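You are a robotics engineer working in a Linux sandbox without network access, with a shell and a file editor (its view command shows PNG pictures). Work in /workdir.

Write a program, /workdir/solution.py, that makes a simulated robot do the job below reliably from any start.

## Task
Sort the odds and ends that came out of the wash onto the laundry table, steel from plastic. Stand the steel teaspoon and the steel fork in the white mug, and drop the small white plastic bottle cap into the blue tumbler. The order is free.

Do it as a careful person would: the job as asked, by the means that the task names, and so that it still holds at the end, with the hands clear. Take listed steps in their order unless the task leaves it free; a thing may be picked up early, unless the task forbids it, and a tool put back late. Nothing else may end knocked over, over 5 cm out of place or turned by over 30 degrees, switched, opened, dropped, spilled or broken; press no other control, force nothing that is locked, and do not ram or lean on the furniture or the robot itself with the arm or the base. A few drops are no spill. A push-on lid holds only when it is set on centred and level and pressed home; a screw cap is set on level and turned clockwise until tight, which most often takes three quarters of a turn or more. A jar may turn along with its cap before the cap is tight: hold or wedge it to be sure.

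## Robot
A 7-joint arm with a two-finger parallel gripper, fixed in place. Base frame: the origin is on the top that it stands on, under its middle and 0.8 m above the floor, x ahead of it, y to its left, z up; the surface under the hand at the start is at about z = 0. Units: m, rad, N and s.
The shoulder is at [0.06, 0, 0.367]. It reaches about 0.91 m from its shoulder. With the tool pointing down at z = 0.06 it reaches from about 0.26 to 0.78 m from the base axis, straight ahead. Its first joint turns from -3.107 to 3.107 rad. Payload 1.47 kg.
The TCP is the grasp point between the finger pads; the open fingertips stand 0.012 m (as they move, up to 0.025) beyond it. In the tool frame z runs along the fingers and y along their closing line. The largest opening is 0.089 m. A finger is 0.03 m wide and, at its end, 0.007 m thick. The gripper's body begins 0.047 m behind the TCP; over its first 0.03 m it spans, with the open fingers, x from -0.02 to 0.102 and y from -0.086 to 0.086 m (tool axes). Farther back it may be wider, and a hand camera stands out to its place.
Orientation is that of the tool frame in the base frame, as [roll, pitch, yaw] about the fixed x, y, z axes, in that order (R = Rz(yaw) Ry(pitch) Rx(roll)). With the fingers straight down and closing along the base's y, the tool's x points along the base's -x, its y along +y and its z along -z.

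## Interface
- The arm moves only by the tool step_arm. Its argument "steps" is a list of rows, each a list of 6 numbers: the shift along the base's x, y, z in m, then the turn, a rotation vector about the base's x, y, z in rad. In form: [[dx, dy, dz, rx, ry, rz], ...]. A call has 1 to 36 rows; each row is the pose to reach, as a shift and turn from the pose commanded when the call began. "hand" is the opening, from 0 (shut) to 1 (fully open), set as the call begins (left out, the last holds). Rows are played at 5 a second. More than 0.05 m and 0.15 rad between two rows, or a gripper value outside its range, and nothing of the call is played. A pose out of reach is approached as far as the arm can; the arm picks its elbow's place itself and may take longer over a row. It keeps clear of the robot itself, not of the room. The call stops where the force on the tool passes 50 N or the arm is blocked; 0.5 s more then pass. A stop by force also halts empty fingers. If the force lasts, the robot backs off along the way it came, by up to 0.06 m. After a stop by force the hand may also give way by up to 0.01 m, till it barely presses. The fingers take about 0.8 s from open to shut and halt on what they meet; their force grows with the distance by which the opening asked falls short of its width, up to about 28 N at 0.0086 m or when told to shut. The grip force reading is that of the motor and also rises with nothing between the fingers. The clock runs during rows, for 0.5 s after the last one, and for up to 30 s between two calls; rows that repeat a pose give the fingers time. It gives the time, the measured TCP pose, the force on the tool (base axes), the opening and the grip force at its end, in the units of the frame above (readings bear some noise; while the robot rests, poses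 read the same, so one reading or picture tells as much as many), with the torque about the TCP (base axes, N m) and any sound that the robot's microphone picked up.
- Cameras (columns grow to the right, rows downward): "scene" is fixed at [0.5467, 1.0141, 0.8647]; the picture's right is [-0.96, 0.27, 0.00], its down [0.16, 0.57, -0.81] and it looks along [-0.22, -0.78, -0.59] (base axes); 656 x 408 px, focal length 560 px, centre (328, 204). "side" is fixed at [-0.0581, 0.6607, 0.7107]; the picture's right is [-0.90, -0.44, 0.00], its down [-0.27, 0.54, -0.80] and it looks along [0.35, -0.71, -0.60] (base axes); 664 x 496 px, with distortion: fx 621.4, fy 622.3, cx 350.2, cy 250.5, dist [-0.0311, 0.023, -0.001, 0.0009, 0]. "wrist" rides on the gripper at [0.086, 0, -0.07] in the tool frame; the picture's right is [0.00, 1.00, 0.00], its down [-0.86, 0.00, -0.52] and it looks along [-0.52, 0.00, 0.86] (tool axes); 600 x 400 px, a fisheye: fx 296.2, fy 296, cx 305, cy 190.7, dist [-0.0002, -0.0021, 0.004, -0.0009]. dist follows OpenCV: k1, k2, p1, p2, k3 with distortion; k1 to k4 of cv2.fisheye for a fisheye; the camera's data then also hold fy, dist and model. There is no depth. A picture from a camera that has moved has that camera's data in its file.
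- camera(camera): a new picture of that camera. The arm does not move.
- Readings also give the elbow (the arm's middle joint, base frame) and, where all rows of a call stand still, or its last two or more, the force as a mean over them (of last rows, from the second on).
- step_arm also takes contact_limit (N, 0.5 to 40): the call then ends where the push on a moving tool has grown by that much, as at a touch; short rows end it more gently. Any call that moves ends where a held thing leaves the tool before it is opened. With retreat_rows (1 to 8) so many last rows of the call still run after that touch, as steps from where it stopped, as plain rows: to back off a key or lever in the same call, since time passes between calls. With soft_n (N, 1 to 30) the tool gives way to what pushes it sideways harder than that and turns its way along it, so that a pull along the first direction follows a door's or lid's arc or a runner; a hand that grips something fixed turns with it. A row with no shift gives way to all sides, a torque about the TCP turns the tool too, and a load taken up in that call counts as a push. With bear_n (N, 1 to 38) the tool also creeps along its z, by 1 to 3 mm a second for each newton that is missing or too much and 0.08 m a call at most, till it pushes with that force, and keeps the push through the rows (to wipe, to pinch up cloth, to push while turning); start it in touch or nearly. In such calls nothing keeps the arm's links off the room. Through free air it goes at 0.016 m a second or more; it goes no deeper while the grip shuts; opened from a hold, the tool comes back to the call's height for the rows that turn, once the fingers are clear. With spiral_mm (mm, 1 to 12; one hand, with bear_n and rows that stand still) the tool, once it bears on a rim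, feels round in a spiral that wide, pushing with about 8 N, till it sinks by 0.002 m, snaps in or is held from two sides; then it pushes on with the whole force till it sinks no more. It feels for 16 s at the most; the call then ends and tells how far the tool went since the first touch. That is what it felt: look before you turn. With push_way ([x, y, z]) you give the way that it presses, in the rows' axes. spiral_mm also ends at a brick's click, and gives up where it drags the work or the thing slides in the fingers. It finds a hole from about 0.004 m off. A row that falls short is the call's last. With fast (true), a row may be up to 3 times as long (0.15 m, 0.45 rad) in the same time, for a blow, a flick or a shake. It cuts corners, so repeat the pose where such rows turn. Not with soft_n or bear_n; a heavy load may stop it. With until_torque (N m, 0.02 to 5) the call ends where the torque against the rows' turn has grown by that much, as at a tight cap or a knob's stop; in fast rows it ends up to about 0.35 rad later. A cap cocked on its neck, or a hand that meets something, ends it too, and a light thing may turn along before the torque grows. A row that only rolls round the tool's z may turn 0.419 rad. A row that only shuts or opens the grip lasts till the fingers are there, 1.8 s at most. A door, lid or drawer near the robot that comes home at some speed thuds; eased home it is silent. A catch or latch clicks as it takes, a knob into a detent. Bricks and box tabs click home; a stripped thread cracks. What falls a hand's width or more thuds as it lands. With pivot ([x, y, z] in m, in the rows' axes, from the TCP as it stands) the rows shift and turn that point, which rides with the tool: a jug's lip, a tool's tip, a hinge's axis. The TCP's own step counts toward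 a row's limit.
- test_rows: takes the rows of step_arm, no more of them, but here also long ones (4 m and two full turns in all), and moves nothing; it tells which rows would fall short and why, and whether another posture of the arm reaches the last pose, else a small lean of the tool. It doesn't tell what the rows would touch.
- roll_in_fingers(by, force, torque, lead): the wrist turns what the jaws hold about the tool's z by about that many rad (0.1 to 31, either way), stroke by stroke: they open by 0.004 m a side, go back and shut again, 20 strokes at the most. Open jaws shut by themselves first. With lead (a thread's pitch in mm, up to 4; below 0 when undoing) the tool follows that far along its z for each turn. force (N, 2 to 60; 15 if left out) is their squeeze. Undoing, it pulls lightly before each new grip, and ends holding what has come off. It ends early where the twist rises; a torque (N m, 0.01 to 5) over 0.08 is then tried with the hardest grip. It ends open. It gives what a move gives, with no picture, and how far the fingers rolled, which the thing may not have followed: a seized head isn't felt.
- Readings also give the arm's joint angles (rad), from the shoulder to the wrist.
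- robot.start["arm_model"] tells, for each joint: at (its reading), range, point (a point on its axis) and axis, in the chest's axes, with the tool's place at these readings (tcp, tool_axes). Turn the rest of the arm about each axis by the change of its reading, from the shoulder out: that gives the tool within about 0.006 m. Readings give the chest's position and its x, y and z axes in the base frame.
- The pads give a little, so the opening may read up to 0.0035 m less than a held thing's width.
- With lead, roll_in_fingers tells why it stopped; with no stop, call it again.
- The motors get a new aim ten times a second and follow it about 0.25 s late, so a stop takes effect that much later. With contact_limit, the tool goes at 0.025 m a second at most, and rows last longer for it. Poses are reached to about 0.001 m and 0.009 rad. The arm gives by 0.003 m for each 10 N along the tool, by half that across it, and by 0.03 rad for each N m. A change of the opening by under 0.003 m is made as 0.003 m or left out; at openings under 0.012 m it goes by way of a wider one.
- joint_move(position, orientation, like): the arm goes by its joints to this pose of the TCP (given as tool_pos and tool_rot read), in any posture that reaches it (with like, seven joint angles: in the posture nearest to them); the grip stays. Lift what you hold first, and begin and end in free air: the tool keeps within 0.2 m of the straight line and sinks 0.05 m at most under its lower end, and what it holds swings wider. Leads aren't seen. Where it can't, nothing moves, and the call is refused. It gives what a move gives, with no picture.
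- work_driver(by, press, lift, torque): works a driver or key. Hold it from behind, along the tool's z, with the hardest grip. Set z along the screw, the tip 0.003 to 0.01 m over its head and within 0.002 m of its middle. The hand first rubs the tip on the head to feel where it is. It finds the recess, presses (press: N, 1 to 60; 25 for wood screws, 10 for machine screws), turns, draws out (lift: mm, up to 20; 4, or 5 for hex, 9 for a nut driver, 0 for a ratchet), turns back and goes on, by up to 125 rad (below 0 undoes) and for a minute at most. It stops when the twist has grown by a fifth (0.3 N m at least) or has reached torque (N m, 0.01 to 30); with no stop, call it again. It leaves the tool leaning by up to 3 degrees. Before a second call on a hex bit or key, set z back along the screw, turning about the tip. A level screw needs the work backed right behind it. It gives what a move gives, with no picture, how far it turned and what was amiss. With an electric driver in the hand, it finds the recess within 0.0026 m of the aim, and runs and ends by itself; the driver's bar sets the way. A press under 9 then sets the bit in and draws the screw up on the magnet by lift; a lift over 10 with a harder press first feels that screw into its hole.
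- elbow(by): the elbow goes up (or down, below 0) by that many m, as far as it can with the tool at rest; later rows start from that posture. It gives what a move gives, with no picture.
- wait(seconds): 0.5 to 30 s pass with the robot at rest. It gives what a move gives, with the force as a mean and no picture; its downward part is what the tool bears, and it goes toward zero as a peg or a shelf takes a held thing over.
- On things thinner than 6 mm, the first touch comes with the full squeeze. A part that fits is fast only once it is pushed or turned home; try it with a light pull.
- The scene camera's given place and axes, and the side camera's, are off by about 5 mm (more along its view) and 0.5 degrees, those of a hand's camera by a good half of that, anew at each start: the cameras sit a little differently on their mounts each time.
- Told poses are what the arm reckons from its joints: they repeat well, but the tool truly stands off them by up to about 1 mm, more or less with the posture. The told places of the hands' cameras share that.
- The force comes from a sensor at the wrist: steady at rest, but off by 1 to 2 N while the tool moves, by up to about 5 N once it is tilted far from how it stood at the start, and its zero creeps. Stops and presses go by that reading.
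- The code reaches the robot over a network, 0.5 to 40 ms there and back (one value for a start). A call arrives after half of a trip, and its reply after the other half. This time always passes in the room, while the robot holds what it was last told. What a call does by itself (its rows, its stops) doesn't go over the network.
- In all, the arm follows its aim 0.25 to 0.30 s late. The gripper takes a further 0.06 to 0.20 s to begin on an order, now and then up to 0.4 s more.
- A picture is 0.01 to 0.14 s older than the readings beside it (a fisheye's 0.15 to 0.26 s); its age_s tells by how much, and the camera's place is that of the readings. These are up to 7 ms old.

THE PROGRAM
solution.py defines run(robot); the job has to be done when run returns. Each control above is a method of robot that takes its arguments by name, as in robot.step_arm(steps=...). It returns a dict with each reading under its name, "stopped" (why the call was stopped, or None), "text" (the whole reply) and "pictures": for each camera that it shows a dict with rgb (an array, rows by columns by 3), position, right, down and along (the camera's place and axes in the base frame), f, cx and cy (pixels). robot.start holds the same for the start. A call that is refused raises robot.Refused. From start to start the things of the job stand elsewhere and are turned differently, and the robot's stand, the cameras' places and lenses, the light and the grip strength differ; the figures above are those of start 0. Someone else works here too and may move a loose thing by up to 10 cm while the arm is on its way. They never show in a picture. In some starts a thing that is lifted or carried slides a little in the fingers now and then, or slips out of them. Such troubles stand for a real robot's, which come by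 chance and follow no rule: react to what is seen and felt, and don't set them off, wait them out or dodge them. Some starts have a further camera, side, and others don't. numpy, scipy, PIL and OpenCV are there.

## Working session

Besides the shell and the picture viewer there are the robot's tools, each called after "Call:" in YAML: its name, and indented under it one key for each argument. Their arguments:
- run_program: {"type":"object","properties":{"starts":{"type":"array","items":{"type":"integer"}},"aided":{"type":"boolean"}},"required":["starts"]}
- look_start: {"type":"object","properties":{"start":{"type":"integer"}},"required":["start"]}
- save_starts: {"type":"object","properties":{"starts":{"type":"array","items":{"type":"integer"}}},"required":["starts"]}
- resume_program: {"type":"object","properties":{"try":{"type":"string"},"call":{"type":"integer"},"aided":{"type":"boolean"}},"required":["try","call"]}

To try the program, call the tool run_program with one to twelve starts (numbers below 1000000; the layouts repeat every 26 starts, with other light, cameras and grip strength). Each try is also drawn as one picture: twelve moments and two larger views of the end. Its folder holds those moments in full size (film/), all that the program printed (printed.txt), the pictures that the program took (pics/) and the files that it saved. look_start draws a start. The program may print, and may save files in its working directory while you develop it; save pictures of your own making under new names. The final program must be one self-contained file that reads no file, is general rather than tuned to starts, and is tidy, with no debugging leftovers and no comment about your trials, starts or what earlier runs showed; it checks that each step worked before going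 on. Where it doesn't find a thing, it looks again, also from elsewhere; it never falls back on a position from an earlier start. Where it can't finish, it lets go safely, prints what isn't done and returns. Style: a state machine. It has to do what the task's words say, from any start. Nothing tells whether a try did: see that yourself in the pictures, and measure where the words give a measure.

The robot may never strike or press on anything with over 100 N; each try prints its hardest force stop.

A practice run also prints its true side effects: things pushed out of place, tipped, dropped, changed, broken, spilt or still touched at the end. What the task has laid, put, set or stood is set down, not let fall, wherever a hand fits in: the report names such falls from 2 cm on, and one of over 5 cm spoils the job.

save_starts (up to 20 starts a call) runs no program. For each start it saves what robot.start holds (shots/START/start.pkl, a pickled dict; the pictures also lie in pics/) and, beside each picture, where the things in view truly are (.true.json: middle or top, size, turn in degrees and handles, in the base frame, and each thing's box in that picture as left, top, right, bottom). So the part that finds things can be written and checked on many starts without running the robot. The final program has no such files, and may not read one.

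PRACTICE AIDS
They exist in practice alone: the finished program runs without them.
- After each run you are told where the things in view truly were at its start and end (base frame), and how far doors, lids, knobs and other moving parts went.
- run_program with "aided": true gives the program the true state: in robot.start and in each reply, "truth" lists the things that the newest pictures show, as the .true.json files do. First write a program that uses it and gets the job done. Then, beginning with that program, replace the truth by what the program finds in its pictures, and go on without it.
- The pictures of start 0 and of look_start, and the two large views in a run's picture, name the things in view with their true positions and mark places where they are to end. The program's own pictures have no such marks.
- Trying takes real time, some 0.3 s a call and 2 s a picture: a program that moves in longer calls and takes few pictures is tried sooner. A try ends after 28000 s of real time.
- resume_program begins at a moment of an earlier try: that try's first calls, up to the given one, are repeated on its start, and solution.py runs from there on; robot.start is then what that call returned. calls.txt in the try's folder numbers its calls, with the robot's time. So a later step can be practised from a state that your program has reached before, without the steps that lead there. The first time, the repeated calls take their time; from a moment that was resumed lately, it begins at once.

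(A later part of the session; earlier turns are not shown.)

```bash
cd /workdir && ls && wc -l src/*.py && cat sh.sh offs.sh && ./sh.sh 039_start2008 all | cut -c1-220 | head -300
```

```text
build.py
carve.py
cp.py
dev.py
devlog.py
e1.py
ed.py
edge.py
lib.py
offs.sh
old
ov.py
p1.py
pics
probe.py
probe2.py
probe3.py
runs
sh.sh
shots
solution.py
src
start0
t1.py
t10.py
t11.py
t12.py
t13.py
t14.py
t15.py
t16.py
t17.py
t17.txt
t17s.sh
t18.py
t19.py
t2.py
t20.py
t21.py
t22.py
t23.py
t24.py
t25.py
t26.py
t27.py
t28.py
t29.py
t3.py
t30.py
t31.py
t32.py
t33.py
t34.py
t35.py
t36.py
t4.py
t5.py
t6.py
t7.py
t8.py
t9.py
tab.py
wall.py
walls.pkl
    37 src/0_head.py
   137 src/a_arm.py
   256 src/b_room.py
   174 src/c_things.py
   495 src/d_vision.py
   110 src/dd_eyes.py
   275 src/e_plans.py
    90 src/f_body.py
   431 src/g_job.py
  2005 total
#!/bin/bash
# short view of a log: sh.sh RUN [all]
f=$(ls -d /workdir/runs/$1* | tail -1)/log.txt
if [ "$2" = all ]; then grep -v 'camera wrist' $f | cut -c1-${3:-210}; else grep -E 'SETBACK|SLID|MOVED|HOLD|NOTE|blocked|leant|left' $f | cut -c1-${3:-210}; fi
#!/bin/bash
# in-hand offsets of the utensils along a run
grep -E 'off=|STATE (grasp|carry|set_down|deliver)|HOLD' runs/$1/log.txt | grep -v camera | awk '/HOLD/{printf "\n[%s]",$3; next} /STATE/{c=($3=="cap"); if(!c) printf " %s-%s: ",substr($2,1,4),substr($3,1,1); next} !c{match($0,/off=\[[^]]*\]/); o=substr($0,RSTART+5,RLENGTH-6); split(o,a," "); match($0,/p=\[[^]]*\]/); split(substr($0,RSTART+3,RLENGTH-4),p," "); printf "%s(z%.0f %.0f,%.0f)%s%s%s ",$1,p[3]*100,a[1],a[3],(/LEFT/?"LEFT":""),(/TOUCH/?"T":""),(/thud/?"thud":"")}' | cut -c1-${2:-520}; echo
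STATE start None [-0s]
   OBS *tumb 0.98 e=8 d=1.5 | *mug 0.82 e=6 [ 0.3062 -0.3788] | *cap 1.00 e=5 d=3.1 | *fork 0.92 e=7 d=3.7 dy=0 | *teas 0.92 e=5 d=5.1 dy=-1 7.8s [0. 0. 0. 0. 0. 0.] wall 0.452 -90.2 tray 0.012 0.192
   OBS tumb 0.98 e=8 d=1.5 | mug 0.82 e=6 [ 0.3062 -0.3788] | cap 1.00 e=5 d=3.1 | fork 0.92 e=7 d=3.7 dy=0 | teas 0.92 e=5 d=5.1 dy=-1 0.1s [0. 0. 0. 0. 0. 0.] wall 0.452 -90.2 tray 0.012 0.192
   OBS tumb 0.98 e=8 d=1.5 | mug 0.82 e=6 [ 0.3062 -0.3788] | cap 1.00 e=5 d=3.1 | fork 0.92 e=7 d=3.7 dy=0 | teas 0.92 e=5 d=5.1 dy=-1 0.0s [0. 0. 0. 0. 0. 0.] wall 0.452 -90.2 tray 0.012 0.192
  1 joint_move  cl= t=6.0 p=[ 0.062  -0.3177  0.2906] f=[0.  0.2 0.2] m=[-0.03  0.01  0.01] w=0.0888 g=0.1 dq=0.00  
  2 joint_move  cl= t=7.5 p=[ 0.1498 -0.3192  0.1983] f=[-0.2  0.   0.2] m=[ 0.   -0.03  0.01] w=0.0888 g=0.1 dq=0.03  
  3 joint_move  cl= t=9.2 p=[ 0.2518 -0.3538  0.2384] f=[0.2 0.1 0. ] m=[-0.01  0.03 -0.01] w=0.0888 g=0.0 dq=0.01  
  4 joint_move  cl= t=11.7 p=[ 0.3266 -0.3452  0.2844] f=[0.2 0.  0.3] m=[ 0.02  0.04 -0.02] w=0.0888 g=0.0 dq=0.14  
  5 joint_move  cl= t=13.5 p=[ 0.2249 -0.233   0.2631] f=[0.2 0.2 0.1] m=[-0.01  0.04 -0.02] w=0.0888 g=0.0 dq=0.02  
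   OBS *tumb 0.96 e=4 d=3.9 | *mug 0.96 e=4 d=2.2 ears10 | *cap 1.00 e=5 d=0.8 | *fork 0.91 e=4 d=0.5 dy=-0 | *teas 0.90 e=4 d=1.1 dy=1 1.0s [ 2.4 -0.1  0.1 -0.5  2.8  0.1] wall 0.448 -90.0 tray 0.011 0.193
  8 joint_move  cl= t=17.5 p=[ 0.342  -0.3745  0.3006] f=[-0.1  0.3 -0.1] m=[-0.03 -0.01  0.  ] w=0.0888 g=0.0 dq=0.06  
  9 joint_move  cl= t=19.1 p=[ 0.2756 -0.3652  0.2715] f=[0.  0.  0.2] m=[0.02 0.   0.  ] w=0.0888 g=0.0 dq=0.01  
  10 joint_move  cl= t=20.6 p=[ 0.2546 -0.2271  0.263 ] f=[-0.1 -0.1 -0.1] m=[ 0.01  0.   -0.01] w=0.0888 g=0.0 dq=0.00  
   OBS *tumb 0.98 e=4 d=3.1 | mug 0.96 e=4 d=1.6 ears10 | *cap 1.00 e=4 d=0.6 | *fork 0.91 e=4 d=0.4 dy=0 | *teas 0.91 e=4 d=1.1 dy=0 0.9s [ 2.6  0.5  1.4  0.1  2.7 -1.8] wall 0.448 -90.0 tray 0.012 0.193
STATE choose None [46s]
STATE search cap [46s]
STATE aim cap [46s]
  13 joint_move  cl= t=24.4 p=[ 0.2527 -0.0087  0.2458] f=[ 0.2 -0.4  0. ] m=[ 0.06  0.02 -0.03] w=0.0888 g=0.2 dq=0.03  
   OBS *tumb 1.00 e=3 d=1.4 | *mug 0.96 e=4 d=0.9 ears10 | cap 1.00 e=4 d=0.1 | *fork 0.88 e=4 d=0.6 dy=0 | *teas 0.91 e=4 d=0.8 dy=0 0.8s [3.1 0.5 2.8 0.3 1.7 0.6] wall 0.448 -90.0 tray 0.013 0.193
   NOTE floor 0.46
STATE inspect cap [53s]
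  16 joint_move  cl= t=27.9 p=[ 0.3581 -0.1027  0.257 ] f=[-0.2 -0.2 -0.2] m=[ 0.03 -0.01  0.  ] w=0.0888 g=0.0 dq=0.01  
  17 joint_move  cl= t=29.7 p=[ 0.1356 -0.2207  0.1609] f=[0.  0.  0.3] m=[-0.01 -0.01  0.  ] w=0.0888 g=0.1 dq=0.03  
   OBS *tumb 0.71 e=3 d=0.9 | mug 0.96 e=4 d=0.3 ears10 | *cap 1.00 e=3 d=0.6 | fork 0.88 e=4 d=0.7 dy=0 | *teas 0.93 e=3 d=0.4 dy=-1 0.9s [ 2.4  0.3  3.6 -0.   2.8  1.4] wall 0.446 -90.0 tray 0.013 0.193
STATE approach cap [64s]
  20 step_arm 0.6067415730337079 cl= t=32.8 p=[ 0.136  -0.2206  0.161 ] f=[0.  0.1 0.2] m=[-0.02  0.    0.01] w=0.054 g=0.0   
  21 joint_move  cl= t=35.3 p=[ 0.118  -0.2137  0.1542] f=[ 0.  -0.1  0. ] m=[0.02 0.   0.  ] w=0.054 g=0.1 dq=0.09  
  22 joint_move  cl= t=37.0 p=[ 0.1025 -0.2073  0.1489] f=[ 0.1 -0.1  0.3] m=[-0.01  0.01  0.01] w=0.054 g=0.0 dq=0.07  
  23 joint_move  cl= t=38.8 p=[ 0.0895 -0.1993  0.1442] f=[ 0.1 -0.1  0.1] m=[0.   0.01 0.02] w=0.054 g=0.0 dq=0.05  
   OBS tumb 0.71 e=3 d=1.3 | mug 0.96 e=4 d=0.7 ears10 | *cap 1.00 e=3 d=0.2 | *fork 0.81 e=5 d=0.4 dy=1 | teas 0.93 e=3 d=0.4 dy=-1 0.9s [ 2.5 -0.8  2.8 -2.8  2.7  2.1] wall 0.446 -90.2 tray 0.014 0.193
STATE grasp cap [81s]
  26 step_arm  cl=3.5 t=45.6 p=[ 0.0892 -0.1994  0.0384] f=[0.  0.1 0.4] m=[-0.03  0.01  0.01] w=0.054 g=0.1   
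  27 step_arm  cl=2.5 t=47.2 p=[ 0.0892 -0.199   0.0324] f=[-0.1  0.1  0.2] m=[-0.02 -0.02  0.  ] w=0.054 g=0.1   
  28 step_arm 0.31460674157303375 cl= t=48.8 p=[ 0.0892 -0.199   0.0324] f=[-0.3  0.   0.4] m=[-0.02 -0.04 -0.01] w=0.0344 g=16.7   
  29 step_arm  cl= t=51.2 p=[ 0.0895 -0.1991  0.1439] f=[-0.1 -0.1  0.2] m=[ 0.   -0.02 -0.01] w=0.034 g=16.3    off=[ 1.2  0.6 -0.3]
STATE carry cap [97s]
   ROUTE careful 3 dq=3.3 0.6s
  30 joint_move  cl= t=53.1 p=[ 0.0811 -0.236   0.1546] f=[0.  0.  0.2] m=[-0.02  0.    0.01] w=0.034 g=16.4 dq=0.04   off=[ 1.1 -0.4  0.2]
  31 joint_move  cl= t=54.4 p=[ 0.0939 -0.3028  0.1623] f=[-0.2 -0.1  0.1] m=[ 0.02 -0.03  0.  ] w=0.034 g=16.1 dq=0.01   off=[ 0.8 -0.3  0.2]
  32 joint_move  cl= t=55.6 p=[ 0.1708 -0.3233  0.1729] f=[-0.2 -0.2  0. ] m=[ 0.04 -0.03  0.01] w=0.034 g=16.1 dq=0.01   off=[ 1.3 -0.4  0.9]
  33 joint_move  cl= t=56.9 p=[ 0.2533 -0.2636  0.1705] f=[-0.3  0.4  0.1] m=[-0.03 -0.04  0.02] w=0.034 g=16.0 dq=0.03   off=[ 0.9 -0.2  1.3]
  34 joint_move  cl= t=58.2 p=[ 0.2752 -0.1472  0.16  ] f=[ 0.4  0.  -0.3] m=[ 0.    0.05 -0.01] w=0.034 g=15.7 dq=0.04   off=[ 0.7 -0.4  1. ]
  35 joint_move  cl= t=59.3 p=[ 0.2561 -0.0844  0.171 ] f=[-0.4  0.3  0.6] m=[-0.04  0.    0.  ] w=0.034 g=16.0 dq=0.01   off=[ 0.5 -0.3  0.8]
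  36 joint_move  cl= t=60.4 p=[ 0.2024 -0.0463  0.1846] f=[ 0.  -0.2  0.2] m=[0.03 0.   0.01] w=0.034 g=15.8 dq=0.01   off=[ 0.7 -0.2  1.1]
  38 camera scene cl= t=61.4 p=[ 0.2022 -0.0467  0.1849] f=[-0.1  0.   0.2] m=[-0.02 -0.02  0.  ] w=0.034 g=16.6    off=[0.2 0.2 1.2]
  42 camera side cl= t=63.6 p=[ 0.2023 -0.0467  0.1848] f=[-0.1  0.2  0.4] m=[-0.04 -0.01  0.  ] w=0.034 g=15.7    off=[0.2 0.1 1.1]
STATE deliver cap [128s]
  43 step_arm  cl=3.5 t=65.3 p=[ 0.2014 -0.0471  0.1647] f=[-0.1  0.   0.3] m=[-0.01 -0.01  0.  ] w=0.034 g=16.1    off=[ 0.5 -0.2  1.1]
  44 step_arm  cl=2.5 t=68.0 p=[ 0.2028 -0.0477  0.1497] f=[-0.1  0.1  0.4] m=[-0.04 -0.01  0.  ] w=0.034 g=15.8    off=[ 0.1 -0.4  0.9]
  46 camera scene cl= t=69.0 p=[ 0.2028 -0.0477  0.1498] f=[-0.2  0.1  0.3] m=[-0.03 -0.02  0.  ] w=0.034 g=15.8    off=[ 0.1 -0.4  1. ]
  50 camera side cl= t=71.2 p=[ 0.2028 -0.0477  0.1498] f=[-0.3  0.3  0.2] m=[-0.06 -0.05 -0.01] w=0.034 g=15.4    off=[ 0.1 -0.4  1. ]
  51 step_arm 0.6067415730337079 cl= t=72.5 p=[ 0.2027 -0.0477  0.1497] f=[-0.3  0.   0.2] m=[ 0.   -0.04  0.  ] w=0.0545 g=0.1    off=[-35.8  -4.8 110.4] SLID heard: thud
  53 step_arm  cl= t=74.2 p=[ 0.2028 -0.0477  0.1497] f=[-0.1  0.   0.4] m=[-0.02 -0.02  0.  ] w=0.0545 g=0.1    out of reach, approached as far as the arm can: row 1 (row 1: the arm would meet the robot's body
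SETBACK cap deliver the hand did not arrive: out of reach
STATE recover cap [153s]
STATE verify cap [153s]
  54 joint_move  cl= t=76.2 p=[ 0.3737 -0.1479  0.1944] f=[-0.2  0.2  0.3] m=[ 0.   -0.01  0.01] w=0.0545 g=0.0 dq=0.02  
  55 joint_move  cl= t=77.9 p=[ 0.3694 -0.162   0.2475] f=[-0.1 -0.1  0.3] m=[0.05 0.   0.02] w=0.0545 g=0.1 dq=0.02  
  56 joint_move  cl= t=79.6 p=[ 0.2543 -0.0102  0.2458] f=[ 0.  -0.2  0.4] m=[ 0.05 -0.03 -0.01] w=0.0545 g=0.0 dq=0.04  
   OBS *tumb 1.00 e=3 d=1.8 | *mug 0.96 e=4 d=0.5 ears10 | *fork 0.88 e=4 d=0.4 dy=0 | *teas 0.93 e=3 d=0.4 dy=-1 1.4s [ 2.6 -0.8  3.  -2.7  2.4  1.8] wall 0.446 -90.2 tray 0.014 0.193
   NOTE floor 1.23
STATE choose cap [164s]
STATE search fork [164s]
STATE aim fork [164s]
  59 joint_move  cl= t=83.9 p=[ 0.3515 -0.3472  0.2354] f=[-0.2  0.3  0.2] m=[-0.03 -0.04  0.02] w=0.0545 g=0.1 dq=0.04  
   OBS *tumb 1.00 e=3 d=1.8 | *mug 0.97 e=3 d=0.5 ears3 | *fork 0.91 e=5 d=0.4 dy=0 | *teas 0.93 e=4 d=0.3 dy=1 1.5s [ 2.6 -0.7  2.8 -2.4  2.4  1.9] wall 0.446 -90.2 tray 0.014 0.193
STATE inspect fork [173s]
  62 joint_move  cl= t=87.5 p=[ 0.2998 -0.1359  0.1554] f=[0.1 0.  0.3] m=[ 0.01 -0.01  0.  ] w=0.0545 g=0.0 dq=0.12  
   OBS *tumb 0.92 e=2 d=1.9 | *mug 0.97 e=3 d=0.4 ears3 | *fork 0.94 e=3 d=0.5 dy=0 | teas 0.93 e=4 d=0.3 dy=1 1.0s [ 2.7 -0.5  2.9 -1.8  2.3  2.1] wall 0.446 -90.2 tray 0.014 0.193
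STATE approach fork [179s]
  65 step_arm 0.3707865168539326 cl= t=90.7 p=[ 0.2998 -0.136   0.1553] f=[-0.1 -0.2  0.3] m=[ 0.03 -0.03  0.  ] w=0.0332 g=0.1   
  66 joint_move  cl= t=95.1 p=[ 0.3098 -0.1397  0.1472] f=[-0.1  0.   0.4] m=[ 0.01 -0.04  0.01] w=0.0332 g=0.0 dq=0.05  
  67 joint_move  cl= t=96.9 p=[ 0.3205 -0.1531  0.1436] f=[-0.3 -0.1  0.3] m=[ 0.02 -0.05  0.01] w=0.0332 g=0.1 dq=0.11  
  68 joint_move  cl= t=98.8 p=[ 0.3267 -0.175   0.1438] f=[-0.4  0.   0.2] m=[ 0.   -0.07  0.01] w=0.0332 g=0.0 dq=0.05  
   OBS tumb 0.92 e=2 d=1.9 | *mug 0.97 e=3 d=0.5 ears3 | *fork 0.94 e=3 d=0.5 dy=0 | *teas 0.93 e=4 d=0.5 dy=1 1.0s [ 2.7 -0.4  2.9 -1.7  2.1  2.1] wall 0.446 -90.2 tray 0.014 0.193
   HOLD pitch 0A w=0.0170 shift=False spine=[ 0.018   0.      0.0228 -0.167   0.      0.0228]
STATE grasp fork [196s]
  71 step_arm  cl=3.5 t=106.0 p=[ 0.3261 -0.1753  0.032 ] f=[-0.2 -0.2  0.4] m=[ 0.04 -0.03  0.  ] w=0.0332 g=0.0   
  72 step_arm  cl=2.5 t=107.5 p=[ 0.327  -0.1744  0.0256] f=[-0.3  0.   0.4] m=[ 0.   -0.04  0.  ] w=0.0332 g=0.0   
  73 step_arm  cl= t=108.8 p=[ 0.3271 -0.1748  0.025 ] f=[-0.3 -0.1  1.1] m=[ 0.   -0.06  0.01] w=0.0332 g=0.0   
  74 step_arm  cl= t=110.2 p=[ 0.3271 -0.1748  0.0249] f=[-0.9  0.   3.5] m=[ 0.02 -0.06  0.01] w=0.0332 g=0.0   
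   NOTE lies True
  77 step_arm 0.0 cl= t=112.9 p=[ 0.3272 -0.1751  0.0254] f=[-1.2  0.   4.9] m=[-0.04 -0.17  0.  ] w=0.014 g=27.8   
  78 step_arm  cl= t=114.1 p=[ 0.3262 -0.1747  0.0686] f=[-0.4  0.   0.3] m=[ 0.   -0.06  0.01] w=0.0 g=22.4  LEFT  off=[ 0.5 -0.3 43.9] SLID
SETBACK fork grasp the hand did not arrive: stopped in row 4: the held thing left the tool; the commanded pose is now the measured one
STATE recover fork [217s]
STATE choose fork [217s]
STATE search fork [217s]
  79 joint_move  cl= t=116.4 p=[ 0.2939 -0.2144  0.1394] f=[-0.2  0.1  0.2] m=[-0.01 -0.03  0.  ] w=0.0 g=22.5 dq=0.02  
  80 joint_move  cl= t=118.4 p=[ 0.2527 -0.2173  0.2357] f=[-0.1  0.   0.2] m=[ 0.   -0.03  0.  ] w=0.0 g=22.2 dq=0.08  
   OBS tumb 0.92 e=2 d=1.9 | mug 0.97 e=3 d=0.5 ears3 | *teas 0.92 e=4 d=0.4 dy=0 | *fork 0.93 e=4 d=0.4 dy=-1 2.1s [ 2.7 -0.4  3.  -1.6  2.2  2.1] wall 0.446 -90.0 tray 0.012 0.193
STATE aim fork [227s]
  83 joint_move  cl= t=123.3 p=[ 0.2746 -0.2801  0.2265] f=[-0.1  0.   0.7] m=[-0.01 -0.01  0.  ] w=0.0 g=22.7 dq=0.00  
  84 joint_move  cl= t=125.0 p=[ 0.2575 -0.3466  0.2352] f=[-0.1  0.3  0.5] m=[-0.03  0.01 -0.01] w=0.0 g=22.8 dq=0.03  
   OBS *tumb 0.92 e=2 d=1.8 | *mug 0.97 e=3 d=0.5 ears2 | teas 0.92 e=4 d=0.3 dy=0 | *fork 0.93 e=4 d=0.2 dy=-1 0.9s [ 2.6 -0.3  3.  -1.1  2.6  1.8] wall 0.446 -90.0 tray 0.012 0.193
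   NOTE standing fork 0.08 lean 24 true lean 90 z 0.002 d=[  20.4892 -231.142    88.2124]
STATE inspect fork [241s]
  87 joint_move  cl= t=129.7 p=[ 0.2449 -0.2813  0.1864] f=[-0.1  0.   0.4] m=[0.   0.   0.01] w=0.0 g=22.8 dq=0.06  
  88 joint_move  cl= t=131.3 p=[ 0.2259 -0.2094  0.1548] f=[-0.1 -0.2  0.3] m=[ 0.02 -0.02  0.01] w=0.0 g=22.6 dq=0.12  
   OBS tumb 0.92 e=2 d=1.8 | *mug 0.97 e=3 d=0.5 ears2 | teas 0.92 e=4 d=0.3 dy=0 | *fork 0.93 e=3 d=0.4 dy=-1 1.2s [ 2.5 -0.3  3.1 -1.2  2.8  1.8] wall 0.446 -90.0 tray 0.012 0.193
STATE approach fork [254s]
  91 step_arm 0.3707865168539326 cl= t=134.5 p=[ 0.226  -0.2098  0.1549] f=[-0.2  0.   0.2] m=[-0.01 -0.03  0.  ] w=0.0328 g=0.0   
  92 joint_move  cl= t=138.9 p=[ 0.2657 -0.2016  0.1447] f=[-0.5  0.1  0.2] m=[-0.01 -0.07  0.  ] w=0.0328 g=0.0 dq=0.05  
  93 joint_move  cl= t=140.8 p=[ 0.3268 -0.1739  0.1438] f=[-0.3 -0.2  0.4] m=[ 0.03 -0.05  0.01] w=0.0328 g=0.0 dq=0.04  
   OBS tumb 0.92 e=2 d=1.8 | *mug 0.97 e=3 d=0.6 ears2 | *teas 0.92 e=4 d=0.5 dy=0 | *fork 0.93 e=3 d=0.5 dy=-1 2.5s [ 2.6 -0.2  3.1 -1.   2.6  1.9] wall 0.446 -90.0 tray 0.012 0.193
   HOLD pitch 0A w=0.0170 shift=False spine=[ 0.018   0.      0.0228 -0.167   0.      0.0228]
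STATE grasp fork [271s]
  96 step_arm  cl=3.5 t=148.2 p=[ 0.3268 -0.1746  0.0318] f=[-0.3  0.1  0.4] m=[-0.01 -0.05  0.02] w=0.0328 g=0.1   
  97 step_arm  cl=2.5 t=149.7 p=[ 0.3276 -0.1744  0.0258] f=[-0.4 -0.2  0.5] m=[ 0.03 -0.06  0.01] w=0.0328 g=0.2   
  98 step_arm  cl= t=151.1 p=[ 0.3279 -0.1744  0.0248] f=[-0.6  0.   1.3] m=[ 0.   -0.1   0.02] w=0.0328 g=0.1   
  99 step_arm  cl= t=152.4 p=[ 0.3279 -0.1744  0.0248] f=[-0.2  0.   1.5] m=[-0.01 -0.07  0.02] w=0.0328 g=0.1   
  100 step_arm  cl= t=153.7 p=[ 0.3278 -0.1744  0.0248] f=[-1.1  0.2  3.6] m=[-0.01 -0.12  0.02] w=0.0328 g=0.1   
   NOTE lies True
  103 step_arm 0.0 cl= t=156.0 p=[ 0.3278 -0.1746  0.0252] f=[-1.6  0.6  4.9] m=[-0.01 -0.14  0.01] w=0.014 g=28.1   
  104 step_arm  cl= t=158.8 p=[ 0.3262 -0.1735  0.1421] f=[-0.6  0.1  0.2] m=[-0.02 -0.12  0.  ] w=0.014 g=28.1    off=[-0.3  0.4  0.6]
STATE carry fork [297s]
   ROUTE careful 4 dq=2.1 0.2s
  105 joint_move  cl= t=160.3 p=[ 0.3647 -0.178   0.1677] f=[-0.5  0.2 -0.1] m=[-0.03 -0.1   0.01] w=0.014 g=28.3 dq=0.02   off=[-0.6 -0.4  1.3]
  106 joint_move  cl= t=161.3 p=[ 0.4344 -0.3261  0.2479] f=[-0.3  0.   0.4] m=[ 0.01 -0.03  0.02] w=0.014 g=27.7 dq=0.14   off=[-0.9  0.6  0.7]
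  107 joint_move  cl= t=162.6 p=[ 0.4091 -0.3473  0.2799] f=[-0.7  0.6  0.8] m=[-0.01 -0.02  0.03] w=0.014 g=27.8 dq=0.16   off=[-0.7 -0.7  0.4]
  108 joint_move  cl= t=163.9 p=[ 0.2979 -0.3496  0.2912] f=[-0.5  0.2  0.1] m=[ 0.03 -0.02  0.06] w=0.014 g=27.6 dq=0.04   off=[-0.7  0.3  0.5]
  109 joint_move  cl= t=165.2 p=[ 0.3046 -0.3891  0.2848] f=[-0.6  0.6 -0.1] m=[ 0.01 -0.03  0.09] w=0.014 g=27.8 dq=0.01   off=[-0.9  0.7  0.4]
  111 camera scene cl= t=166.2 p=[ 0.3048 -0.3884  0.2849] f=[-0.6  0.5  0. ] m=[ 0.02 -0.02  0.1 ] w=0.014 g=27.7    off=[-0.8 -0.1  1.1]
  115 camera side cl= t=168.3 p=[ 0.3048 -0.3884  0.2848] f=[-0.7  0.2  0.1] m=[ 0.04 -0.03  0.11] w=0.014 g=28.4    off=[-0.7 -0.1  1.1]
< truncated lines 208-229 >
...wall 0.446 -90.0 tray 0.014 0.193
STATE approach teaspoon [382s]
  138 step_arm 0.3707865168539326 cl= t=202.7 p=[ 0.2245 -0.2553  0.1551] f=[-0.4  0.   0.2] m=[ 0.   -0.07  0.02] w=0.0332 g=0.1   
  139 joint_move  cl= t=209.5 p=[ 0.2013 -0.2808  0.1456] f=[-0.3 -0.1  0.4] m=[ 0.01 -0.05  0.01] w=0.0328 g=0.1 dq=0.11  
  140 joint_move  cl= t=211.1 p=[ 0.1608 -0.3212  0.1436] f=[-0.6  0.1  0.3] m=[-0.02 -0.09  0.01] w=0.0332 g=0.1 dq=0.21  
   OBS tumb 0.92 e=2 d=1.6 | *mug 0.97 e=3 d=0.5 ears1 | *teas 0.92 e=3 d=0.5 dy=-0 0.5s [ 2.6 -0.3  3.2 -1.2  2.5  2.2] wall 0.446 -90.0 tray 0.012 0.194
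   HOLD pitch 0A w=0.0120 shift=False spine=[ 0.023   0.      0.0228 -0.107  -0.      0.0228]
STATE grasp teaspoon [404s]
  143 step_arm  cl=3.5 t=217.9 p=[ 0.1604 -0.3203  0.0323] f=[-0.4  0.3  0.6] m=[-0.02 -0.07  0.  ] w=0.0332 g=0.1   
  144 step_arm  cl=2.5 t=219.4 p=[ 0.161  -0.3209  0.0259] f=[-0.6 -0.2  0.4] m=[ 0.03 -0.1   0.01] w=0.0332 g=0.0   
  145 step_arm  cl= t=220.7 p=[ 0.1608 -0.3206  0.0251] f=[-0.6 -0.1  0.5] m=[ 0.04 -0.09  0.01] w=0.0328 g=0.0   
  146 step_arm  cl= t=222.1 p=[ 0.1608 -0.3207  0.025 ] f=[-1.   1.   3.2] m=[-0.04 -0.12  0.02] w=0.0328 g=0.1   
   NOTE lies True
  149 step_arm 0.0 cl= t=224.3 p=[ 0.1613 -0.3213  0.0252] f=[0.1 0.4 5.9] m=[-0.13 -0.07  0.02] w=0.0099 g=27.6   
  150 step_arm  cl= t=227.1 p=[ 0.1593 -0.3199  0.1426] f=[-0.5  0.2  0.3] m=[-0.05 -0.07  0.01] w=0.0099 g=27.6    off=[-0.7  0.  -0.2]
STATE carry teaspoon [426s]
   ROUTE careful 3 dq=2.8 0.4s
  151 joint_move  cl= t=229.5 p=[ 0.2029 -0.3122  0.1739] f=[-0.6 -0.3  0.2] m=[ 0.   -0.1  -0.02] w=0.0099 g=28.0 dq=0.06   off=[-0.3 -0.4 -0.1]
  152 joint_move  cl= t=230.8 p=[ 0.2343 -0.3033  0.2377] f=[-0.9 -0.4  0.2] m=[ 0.02 -0.13 -0.04] w=0.0099 g=27.3 dq=0.01   off=[-0.9  0.  -0.2]
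  153 joint_move  cl= t=231.8 p=[ 0.2674 -0.3186  0.2619] f=[-0.6  0.   0. ] m=[-0.01 -0.07  0.01] w=0.0099 g=28.3 dq=0.02   off=[-0.   0.2  0.1]
  154 joint_move  cl= t=233.2 p=[ 0.293  -0.3446  0.2467] f=[-0.6  0.1  0.3] m=[-0.01 -0.08  0.03] w=0.0 g=22.3 dq=0.02 LEFT  off=[-127.5    2.2  219.9] SLID heard: thud
SETBACK teaspoon carry the arm did not arrive: the held thing left the tool; the commanded pose is now the measured one
STATE recover teaspoon [439s]
STATE verify teaspoon [439s]
  155 joint_move  cl= t=234.9 p=[ 0.3753 -0.3454  0.2282] f=[-0.5 -0.1  0.3] m=[ 0.01 -0.1   0.02] w=0.0 g=22.8 dq=0.01  
   OBS tumb 0.92 e=2 d=1.6 | *mug 0.97 e=3 d=0.3 ears1 | *teas 0.74 e=14 d=2.2 dy=5 1.3s [ 2.6 -0.3  3.3 -1.2  2.5  2.2] wall 0.446 -90.0 tray 0.013 0.194
   NOTE standing fork 0.50 lean 37 true lean 35 z 0.081 d=[-0.682  -2.7496 -1.1577]
   NOTE standing spoon 0.10 lean 34 true lean 90 z 0.002 d=[152.267  -63.7097  64.1204]
SETBACK teaspoon verify it is not to be seen in the mug
STATE recover teaspoon [447s]
STATE choose teaspoon [447s]
STATE search teaspoon [447s]
STATE aim teaspoon [447s]
  158 joint_move  cl= t=240.4 p=[ 0.3313 -0.3268  0.2357] f=[-0.7 -0.1  0.5] m=[ 0.04 -0.11  0.04] w=0.0 g=23.0 dq=0.20  
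   OBS *tumb 0.92 e=2 d=1.9 | *mug 0.97 e=3 d=0.3 ears1 | *teas 0.89 e=5 d=2.0 dy=2 0.5s [ 2.7 -0.2  3.3 -1.   2.3  2.2] wall 0.446 -90.0 tray 0.013 0.194
   NOTE standing fork 0.48 lean 35 true lean 35 z 0.081 d=[ 0.3219 -0.5228  1.0728]
   NOTE standing spoon 0.13 lean 39 true lean 90 z 0.002 d=[190.7691 -64.6845  54.7604]
STATE inspect teaspoon [458s]
  161 joint_move  cl= t=245.2 p=[ 0.1845 -0.3017  0.1555] f=[-0.6  0.2  0.6] m=[-0.02 -0.13  0.02] w=0.0 g=22.6 dq=0.21  
   OBS tumb 0.92 e=2 d=1.8 | mug 0.97 e=3 d=0.3 ears1 | *teas 0.92 e=3 d=1.3 dy=0 0.5s [ 2.6 -0.2  3.3 -1.   2.5  2.5] wall 0.448 -90.0 tray 0.012 0.194
STATE approach teaspoon [467s]
  164 step_arm 0.3707865168539326 cl= t=248.1 p=[ 0.1849 -0.3018  0.1555] f=[-0.8  0.1  0.4] m=[ 0.   -0.14  0.01] w=0.0328 g=0.1   
  165 joint_move  cl= t=254.9 p=[ 0.1464 -0.312   0.1454] f=[-0.5  0.2  0.6] m=[-0.03 -0.1   0.01] w=0.0328 g=0.0 dq=0.23  
  166 joint_move  cl= t=256.5 p=[ 0.0926 -0.329   0.1438] f=[-0.7  0.4  0.4] m=[-0.04 -0.11  0.01] w=0.0328 g=0.0 dq=0.02  
   OBS tumb 0.92 e=2 d=1.8 | *mug 0.97 e=3 d=0.2 ears1 | *teas 0.90 e=3 d=0.7 dy=-0 0.5s [ 2.7 -0.3  3.4 -1.2  2.2  2.7] wall 0.448 -90.0 tray 0.012 0.193
   HOLD pitch 0A w=0.0120 shift=False spine=[ 0.018   0.      0.0228 -0.112   0.      0.0228]
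STATE grasp teaspoon [492s]
  169 step_arm  cl=3.5 t=263.2 p=[ 0.0931 -0.3282  0.0316] f=[-0.6  0.3  0.6] m=[-0.04 -0.1   0.01] w=0.0328 g=0.0   
  170 step_arm  cl=2.5 t=264.6 p=[ 0.093  -0.3286  0.0258] f=[-0.7  0.1  0.5] m=[-0.01 -0.11  0.01] w=0.0328 g=0.0   
  171 step_arm  cl= t=265.9 p=[ 0.093  -0.3284  0.0258] f=[-0.7  0.3  0.4] m=[-0.03 -0.11  0.01] w=0.0328 g=0.1   
  172 step_arm  cl= t=267.2 p=[ 0.0929 -0.3287  0.0251] f=[-1.   0.1  1.3] m=[-0.02 -0.13  0.01] w=0.0328 g=0.1   
  173 step_arm  cl= t=268.5 p=[ 0.0929 -0.3287  0.0251] f=[-1.   0.9  3.4] m=[-0.06 -0.17  0.02] w=0.0328 g=0.0   
   NOTE lies True
  176 step_arm 0.0 cl= t=270.8 p=[ 0.0933 -0.3292  0.0251] f=[-0.7 -0.7  5.1] m=[ 0.05 -0.19 -0.02] w=0.0099 g=28.1   
  177 step_arm  cl= t=273.5 p=[ 0.0929 -0.3268  0.1423] f=[-0.5  0.3  0.2] m=[-0.04 -0.07  0.01] w=0.0099 g=27.5    off=[-0.1 -0.1 -0.3]
STATE carry teaspoon [519s]
   ROUTE careful 3 dq=2.8 0.3s
  178 joint_move  cl= t=276.5 p=[ 0.2089 -0.3416  0.1681] f=[-0.5  0.2  0.2] m=[-0.04 -0.09  0.01] w=0.0099 g=28.1 dq=0.07   off=[ 0.3  0.3 -0.3]
  179 joint_move  cl= t=277.7 p=[ 0.3267 -0.317   0.2014] f=[-0.5  0.1  0.6] m=[-0.01 -0.11  0.02] w=0.0 g=22.7 dq=0.11 LEFT  off=[-53.9 -45.7 153.5] SLID heard: thud
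SETBACK teaspoon carry the arm did not arrive: the held thing left the tool; the commanded pose is now the measured one
STATE recover teaspoon [531s]
STATE verify teaspoon [531s]
  180 joint_move  cl= t=279.4 p=[ 0.3208 -0.3293  0.2378] f=[-0.6  0.3  0.4] m=[-0.03 -0.1   0.03] w=0.0 g=22.7 dq=0.09  
   OBS tumb 0.92 e=2 d=1.8 | *mug 0.97 e=3 d=0.1 ears1 | *teas 0.84 e=5 d=2.2 dy=0 1.2s [ 2.7 -0.3  3.4 -1.2  2.2  2.7] wall 0.448 -90.0 tray 0.012 0.194
   NOTE standing fork 0.52 lean 36 true lean 35 z 0.081 d=[ 0.939  -2.2472 -0.3113]
   NOTE standing spoon 0.13 lean 27 true lean 90 z 0.002 d=[ -79.1116 -109.173    61.8201]
SETBACK teaspoon verify it is not to be seen in the mug
STATE recover teaspoon [540s]
STATE choose teaspoon [540s]
STATE search teaspoon [540s]
STATE aim teaspoon [540s]
  183 joint_move  cl= t=284.2 p=[ 0.3504 -0.3473  0.2358] f=[-0.6  0.1  0.4] m=[ 0.01 -0.11  0.03] w=0.0 g=22.5 dq=0.01  
   OBS *tumb 0.92 e=2 d=1.7 | *mug 0.97 e=3 d=0.2 ears1 | *teas 0.78 e=5 d=1.6 dy=-1 0.8s [ 2.7 -0.3  3.4 -1.1  2.1  2.7] wall 0.446 -90.2 tray 0.013 0.194
   NOTE standing fork 0.49 lean 34 true lean 35 z 0.081 d=[-0.0982 -0.3081  1.7607]
   NOTE standing spoon 0.12 lean 39 true lean 90 z 0.002 d=[-40.7075 -95.2428  58.4481]
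STATE inspect teaspoon [550s]
  186 joint_move  cl= t=289.1 p=[ 0.409  -0.244   0.1557] f=[-0.6  0.1  0.3] m=[-0.01 -0.11  0.03] w=0.0 g=22.4 dq=0.01  
   OBS tumb 0.92 e=2 d=1.7 | mug 0.97 e=3 d=0.2 ears1 | *teas 0.91 e=3 d=1.1 dy=0 0.5s [ 2.7 -0.4  3.3 -1.3  2.2  2.6] wall 0.446 -90.2 tray 0.013 0.194
STATE approach teaspoon [557s]
  189 step_arm 0.3707865168539326 cl= t=292.5 p=[ 0.4099 -0.2439  0.1546] f=[-0.5  0.1  0.4] m=[ 0.   -0.1   0.03] w=0.0328 g=0.0   
  190 joint_move  cl= t=295.3 p=[ 0.4005 -0.2422  0.1488] f=[-0.4  0.1  0.5] m=[ 0.   -0.08  0.03] w=0.0328 g=0.0 dq=0.02  
  191 joint_move  cl= t=297.3 p=[ 0.3894 -0.2442  0.1458] f=[-0.3  0.1  0.6] m=[ 0.   -0.08  0.01] w=0.0328 g=0.0 dq=0.01  
  192 joint_move  cl= t=299.3 p=[ 0.3788 -0.25    0.1442] f=[-0.5  0.1  0.6] m=[ 0.   -0.09  0.01] w=0.0328 g=0.1 dq=0.01  
  193 joint_move  cl= t=301.3 p=[ 0.3654 -0.2599  0.1437] f=[-0.4  0.2  0.4] m=[-0.02 -0.07  0.01] w=0.0328 g=0.1 dq=0.07  
   OBS tumb 0.92 e=2 d=1.7 | mug 0.97 e=3 d=0.3 ears1 | *teas 0.92 e=3 d=1.3 dy=0 0.5s [ 2.6 -0.4  3.3 -1.4  2.4  2.7] wall 0.448 -90.0 tray 0.012 0.193
   HOLD pitch 0B w=0.0120 shift=True spine=[-0.076   0.      0.0228  0.054  -0.      0.0228]
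STATE grasp teaspoon [575s]
  196 step_arm  cl=3.5 t=308.0 p=[ 0.3661 -0.2594  0.0324] f=[-0.5  0.4  0.4] m=[-0.06 -0.08  0.02] w=0.0328 g=0.0   
  197 step_arm  cl=2.5 t=310.1 p=[ 0.3666 -0.2596  0.0249] f=[-0.4  0.1  0.7] m=[-0.03 -0.06  0.01] w=0.0328 g=0.0  TOUCH 
  198 step_arm  cl= t=311.4 p=[ 0.3667 -0.2596  0.0249] f=[-1.3  0.8  3.4] m=[-0.02 -0.1   0.01] w=0.0328 g=0.0   
   NOTE lies True
  201 step_arm 0.0 cl= t=314.2 p=[ 0.3667 -0.2594  0.0252] f=[-0.8  0.8  3.4] m=[ 0.15 -0.18  0.02] w=0.0099 g=27.3   
  202 step_arm  cl= t=317.0 p=[ 0.3652 -0.2598  0.1428] f=[-0.5  0.5  0. ] m=[-0.07 -0.1   0.02] w=0.0099 g=28.2    off=[ 0.3 -0.6 -0. ]
STATE set_down teaspoon [596s]
   ROUTE careful 2 dq=0.6 0.0s
  203 joint_move  cl= t=318.9 p=[ 0.3888 -0.1864  0.1532] f=[-0.8  0.   0.3] m=[ 0.   -0.13  0.02] w=0.0099 g=27.9 dq=0.01   off=[ 0.2 -0.5  0.2]
  204 joint_move  cl= t=319.8 p=[ 0.3767 -0.1038  0.1452] f=[-0.5  0.2  0. ] m=[-0.01 -0.08  0.01] w=0.0099 g=28.2 dq=0.05   off=[ 0.4 -0.  -0.6]
  205 step_arm  cl=3.5 t=325.0 p=[ 0.377  -0.1052  0.0405] f=[-0.6  0.4  0.3] m=[-0.05 -0.11  0.01] w=0.0099 g=27.6    off=[ 0.7 -0.4 -0.3]
  206 step_arm  cl=2.5 t=328.0 p=[ 0.3771 -0.1042  0.0251] f=[-0.7  0.2  1. ] m=[-0.05 -0.11  0.01] w=0.0099 g=27.6  TOUCH  off=[ 0.7 -0.5 -0.7]
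  207 step_arm 0.3707865168539326 cl= t=329.1 p=[ 0.3772 -0.1042  0.025 ] f=[-0.6  0.2  0.2] m=[-0.02 -0.1   0.01] w=0.0328 g=0.1    off=[ 0.7 -0.6  0.2]
  209 step_arm  cl= t=332.9 p=[ 0.3764 -0.1033  0.1462] f=[-0.7  0.5  0.3] m=[-0.07 -0.12  0.01] w=0.0328 g=0.1   
STATE choose teaspoon [623s]
STATE search teaspoon [623s]
  210 joint_move  cl= t=334.4 p=[ 0.3469 -0.1618  0.2351] f=[-0.7  0.   0.2] m=[-0.02 -0.09 -0.02] w=0.0328 g=0.1 dq=0.03  
   OBS *tumb 0.92 e=2 d=1.9 | mug 0.97 e=3 d=0.2 ears1 | *teas 0.92 e=4 d=0.7 dy=-0 0.5s [ 2.6 -0.4  3.3 -1.4  2.5  2.6] wall 0.448 -90.0 tray 0.012 0.194
STATE aim teaspoon [627s]
  213 joint_move  cl= t=337.5 p=[ 0.2497 -0.3407  0.233 ] f=[-0.5  0.3  0.4] m=[-0.04 -0.07  0.  ] w=0.0328 g=0.0 dq=0.06  
   OBS tumb 0.92 e=2 d=1.9 | *mug 0.97 e=3 d=0.3 ears1 | *teas 0.92 e=4 d=0.8 dy=-0 0.5s [ 2.5 -0.4  3.4 -1.4  2.7  2.6] wall 0.448 -90.0 tray 0.012 0.194
   NOTE standing fork 0.55 lean 37 true lean 35 z 0.081 d=[ 0.9585 -2.8446 -1.3396]
   NOTE standing spoon 0.12 lean 33 true lean 90 z 0.002 d=[ -85.151  -279.3217   58.6543]
STATE inspect teaspoon [633s]
  216 joint_move  cl= t=341.9 p=[ 0.3512 -0.1542  0.1574] f=[-0.7  0.1  0.2] m=[-0.01 -0.11 -0.02] w=0.0328 g=0.1 dq=0.01  
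   OBS tumb 0.92 e=2 d=1.9 | mug 0.97 e=3 d=0.3 ears1 | *teas 0.93 e=3 d=0.9 dy=0 0.5s [ 2.5 -0.4  3.4 -1.3  2.7  2.6] wall 0.448 -90.0 tray 0.012 0.194
STATE approach teaspoon [641s]
  219 step_arm 0.3707865168539326 cl= t=344.2 p=[ 0.3513 -0.1553  0.1573] f=[-0.7  0.2  0.3] m=[-0.04 -0.11 -0.02] w=0.0328 g=0.0   
  220 joint_move  cl= t=351.2 p=[ 0.3644 -0.1547  0.1435] f=[-0.4  0.4  0.5] m=[-0.05 -0.09  0.01] w=0.0328 g=0.1 dq=0.18  
   OBS tumb 0.92 e=2 d=1.9 | *mug 0.97 e=3 d=0.4 ears1 | *teas 0.84 e=2 d=1.6 dy=0 0.8s [ 2.5 -0.6  3.3 -2.   2.7  2.7] wall 0.448 -90.0 tray 0.012 0.194
   HOLD pitch 0B w=0.0120 shift=False spine=[-0.023  -0.      0.0228  0.107   0.      0.0228]
STATE grasp teaspoon [658s]
  223 step_arm  cl=3.5 t=358.0 p=[ 0.3637 -0.1558  0.0312] f=[-0.6 -0.1  0.5] m=[ 0.02 -0.12  0.01] w=0.0328 g=0.1   
  224 step_arm  cl=2.5 t=359.3 p=[ 0.3642 -0.1564  0.0269] f=[-0.6  0.2  0.4] m=[-0.01 -0.11  0.02] w=0.0328 g=0.0   
  225 step_arm  cl= t=360.6 p=[ 0.3643 -0.1565  0.0258] f=[-0.7  0.3  0.3] m=[-0.04 -0.12  0.02] w=0.0328 g=0.0   
  226 step_arm  cl= t=362.0 p=[ 0.3643 -0.1563  0.025 ] f=[-0.8  0.2  0.6] m=[-0.01 -0.13  0.02] w=0.0328 g=0.1   
  227 step_arm  cl= t=363.3 p=[ 0.3643 -0.1563  0.025 ] f=[-0.7  0.2  0.8] m=[-0.01 -0.11  0.02] w=0.0328 g=0.1   
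  228 step_arm  cl= t=364.6 p=[ 0.3644 -0.1564  0.025 ] f=[-1.4  0.5  3.3] m=[-0.01 -0.14  0.04] w=0.0328 g=0.0   
   NOTE lies True
  231 step_arm 0.0 cl= t=367.3 p=[ 0.3651 -0.1563  0.0253] f=[-0.4 -0.3  5.2] m=[-0.06 -0.09  0.02] w=0.0099 g=28.0   
  232 step_arm  cl= t=368.5 p=[ 0.3629 -0.1551  0.0673] f=[-0.7  0.1  0.3] m=[ 0.01 -0.12  0.01] w=0.0 g=20.9  LEFT  off=[-0.4  0.5 42.5] SLID
SETBACK teaspoon grasp the hand did not arrive: stopped in row 4: the held thing left the tool; the commanded pose is now the measured one
STATE recover teaspoon [679s]
STATE choose teaspoon [679s]
STATE search teaspoon [679s]
  233 joint_move  cl= t=370.6 p=[ 0.4015 -0.1616  0.2351] f=[-0.4 -0.2  0.2] m=[ 0.03 -0.09 -0.01] w=0.0 g=20.0 dq=0.01  
   OBS tumb 0.92 e=2 d=2.0 | *mug 0.97 e=3 d=0.3 ears1 | *teas 0.92 e=4 d=0.3 dy=-0 1.2s [ 2.6 -0.6  3.3 -2.   2.7  2.7] wall 0.448 -90.0 tray 0.012 0.194
STATE aim teaspoon [686s]
  236 joint_move  cl= t=374.8 p=[ 0.3611 -0.2589  0.2294] f=[-0.4  0.   0.7] m=[-0.01 -0.06  0.  ] w=0.0 g=20.2 dq=0.10  
  237 joint_move  cl= t=376.5 p=[ 0.257  -0.3474  0.2354] f=[-0.6  0.2  0.3] m=[-0.01 -0.09  0.02] w=0.0 g=20.5 dq=0.01  
   OBS *tumb 0.92 e=2 d=2.5 | *mug 0.97 e=3 d=0.4 ears1 | *teas 0.92 e=4 d=0.3 dy=-0 0.5s [ 2.4 -0.5  3.4 -1.7  3.2  2.7] wall 0.446 -90.0 tray 0.012 0.194
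   NOTE standing fork 0.49 lean 35 true lean 35 z 0.081 d=[ 0.5472 -0.9667  0.871 ]
   NOTE standing spoon 0.12 lean 36 true lean 90 z 0.002 d=[ -66.7838 -279.6192   60.5455]
STATE inspect teaspoon [696s]
  240 joint_move  cl= t=381.0 p=[ 0.3346 -0.266   0.1911] f=[-0.8  0.1  0.2] m=[-0.02 -0.12  0.  ] w=0.0 g=19.6 dq=0.03  
  241 joint_move  cl= t=382.6 p=[ 0.3744 -0.1687  0.1552] f=[-0.7  0.2  0. ] m=[-0.02 -0.12 -0.02] w=0.0 g=20.4 dq=0.05  
   OBS tumb 0.92 e=2 d=2.5 | mug 0.97 e=3 d=0.4 ears1 | *teas 0.92 e=3 d=0.3 dy=-0 0.5s [ 2.4 -0.5  3.4 -1.7  3.2  2.7] wall 0.446 -90.0 tray 0.014 0.194
STATE approach teaspoon [706s]
  244 step_arm 0.3707865168539326 cl= t=385.2 p=[ 0.3741 -0.169   0.1552] f=[-0.7  0.1  0.1] m=[-0.02 -0.12 -0.02] w=0.0328 g=0.0   
  245 joint_move  cl= t=392.2 p=[ 0.3601 -0.1659  0.144 ] f=[-0.9  0.1  0.1] m=[-0.01 -0.15  0.02] w=0.0328 g=0.1 dq=0.04  
   OBS tumb 0.92 e=2 d=2.5 | *mug 0.97 e=3 d=0.5 ears1 | *teas 0.85 e=3 d=0.2 dy=-0 0.5s [ 2.4 -0.5  3.4 -1.9  3.3  2.6] wall 0.446 -90.0 tray 0.015 0.195
   HOLD pitch 0B w=0.0120 shift=False spine=[-0.012  -0.      0.0228  0.118  -0.      0.0228]
STATE grasp teaspoon [724s]
  248 step_arm  cl=3.5 t=399.0 p=[ 0.3591 -0.1661  0.0316] f=[-0.5  0.2  0.4] m=[-0.03 -0.11  0.02] w=0.0328 g=0.0   
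  249 step_arm  cl=2.5 t=400.6 p=[ 0.3606 -0.1662  0.0267] f=[-0.7  0.1  0.4] m=[-0.01 -0.12  0.01] w=0.0328 g=0.1   
  250 step_arm  cl= t=401.9 p=[ 0.3605 -0.1661  0.0256] f=[-0.7  0.2  0.5] m=[-0.04 -0.12  0.01] w=0.0328 g=0.0   
  251 step_arm  cl= t=403.2 p=[ 0.3607 -0.1663  0.0248] f=[-0.5  0.3  1.9] m=[-0.05 -0.13  0.  ] w=0.0328 g=0.0   
  252 step_arm  cl= t=404.6 p=[ 0.3608 -0.1663  0.0248] f=[-0.8  0.6  3.7] m=[-0.05 -0.1   0.01] w=0.0328 g=0.1   
```

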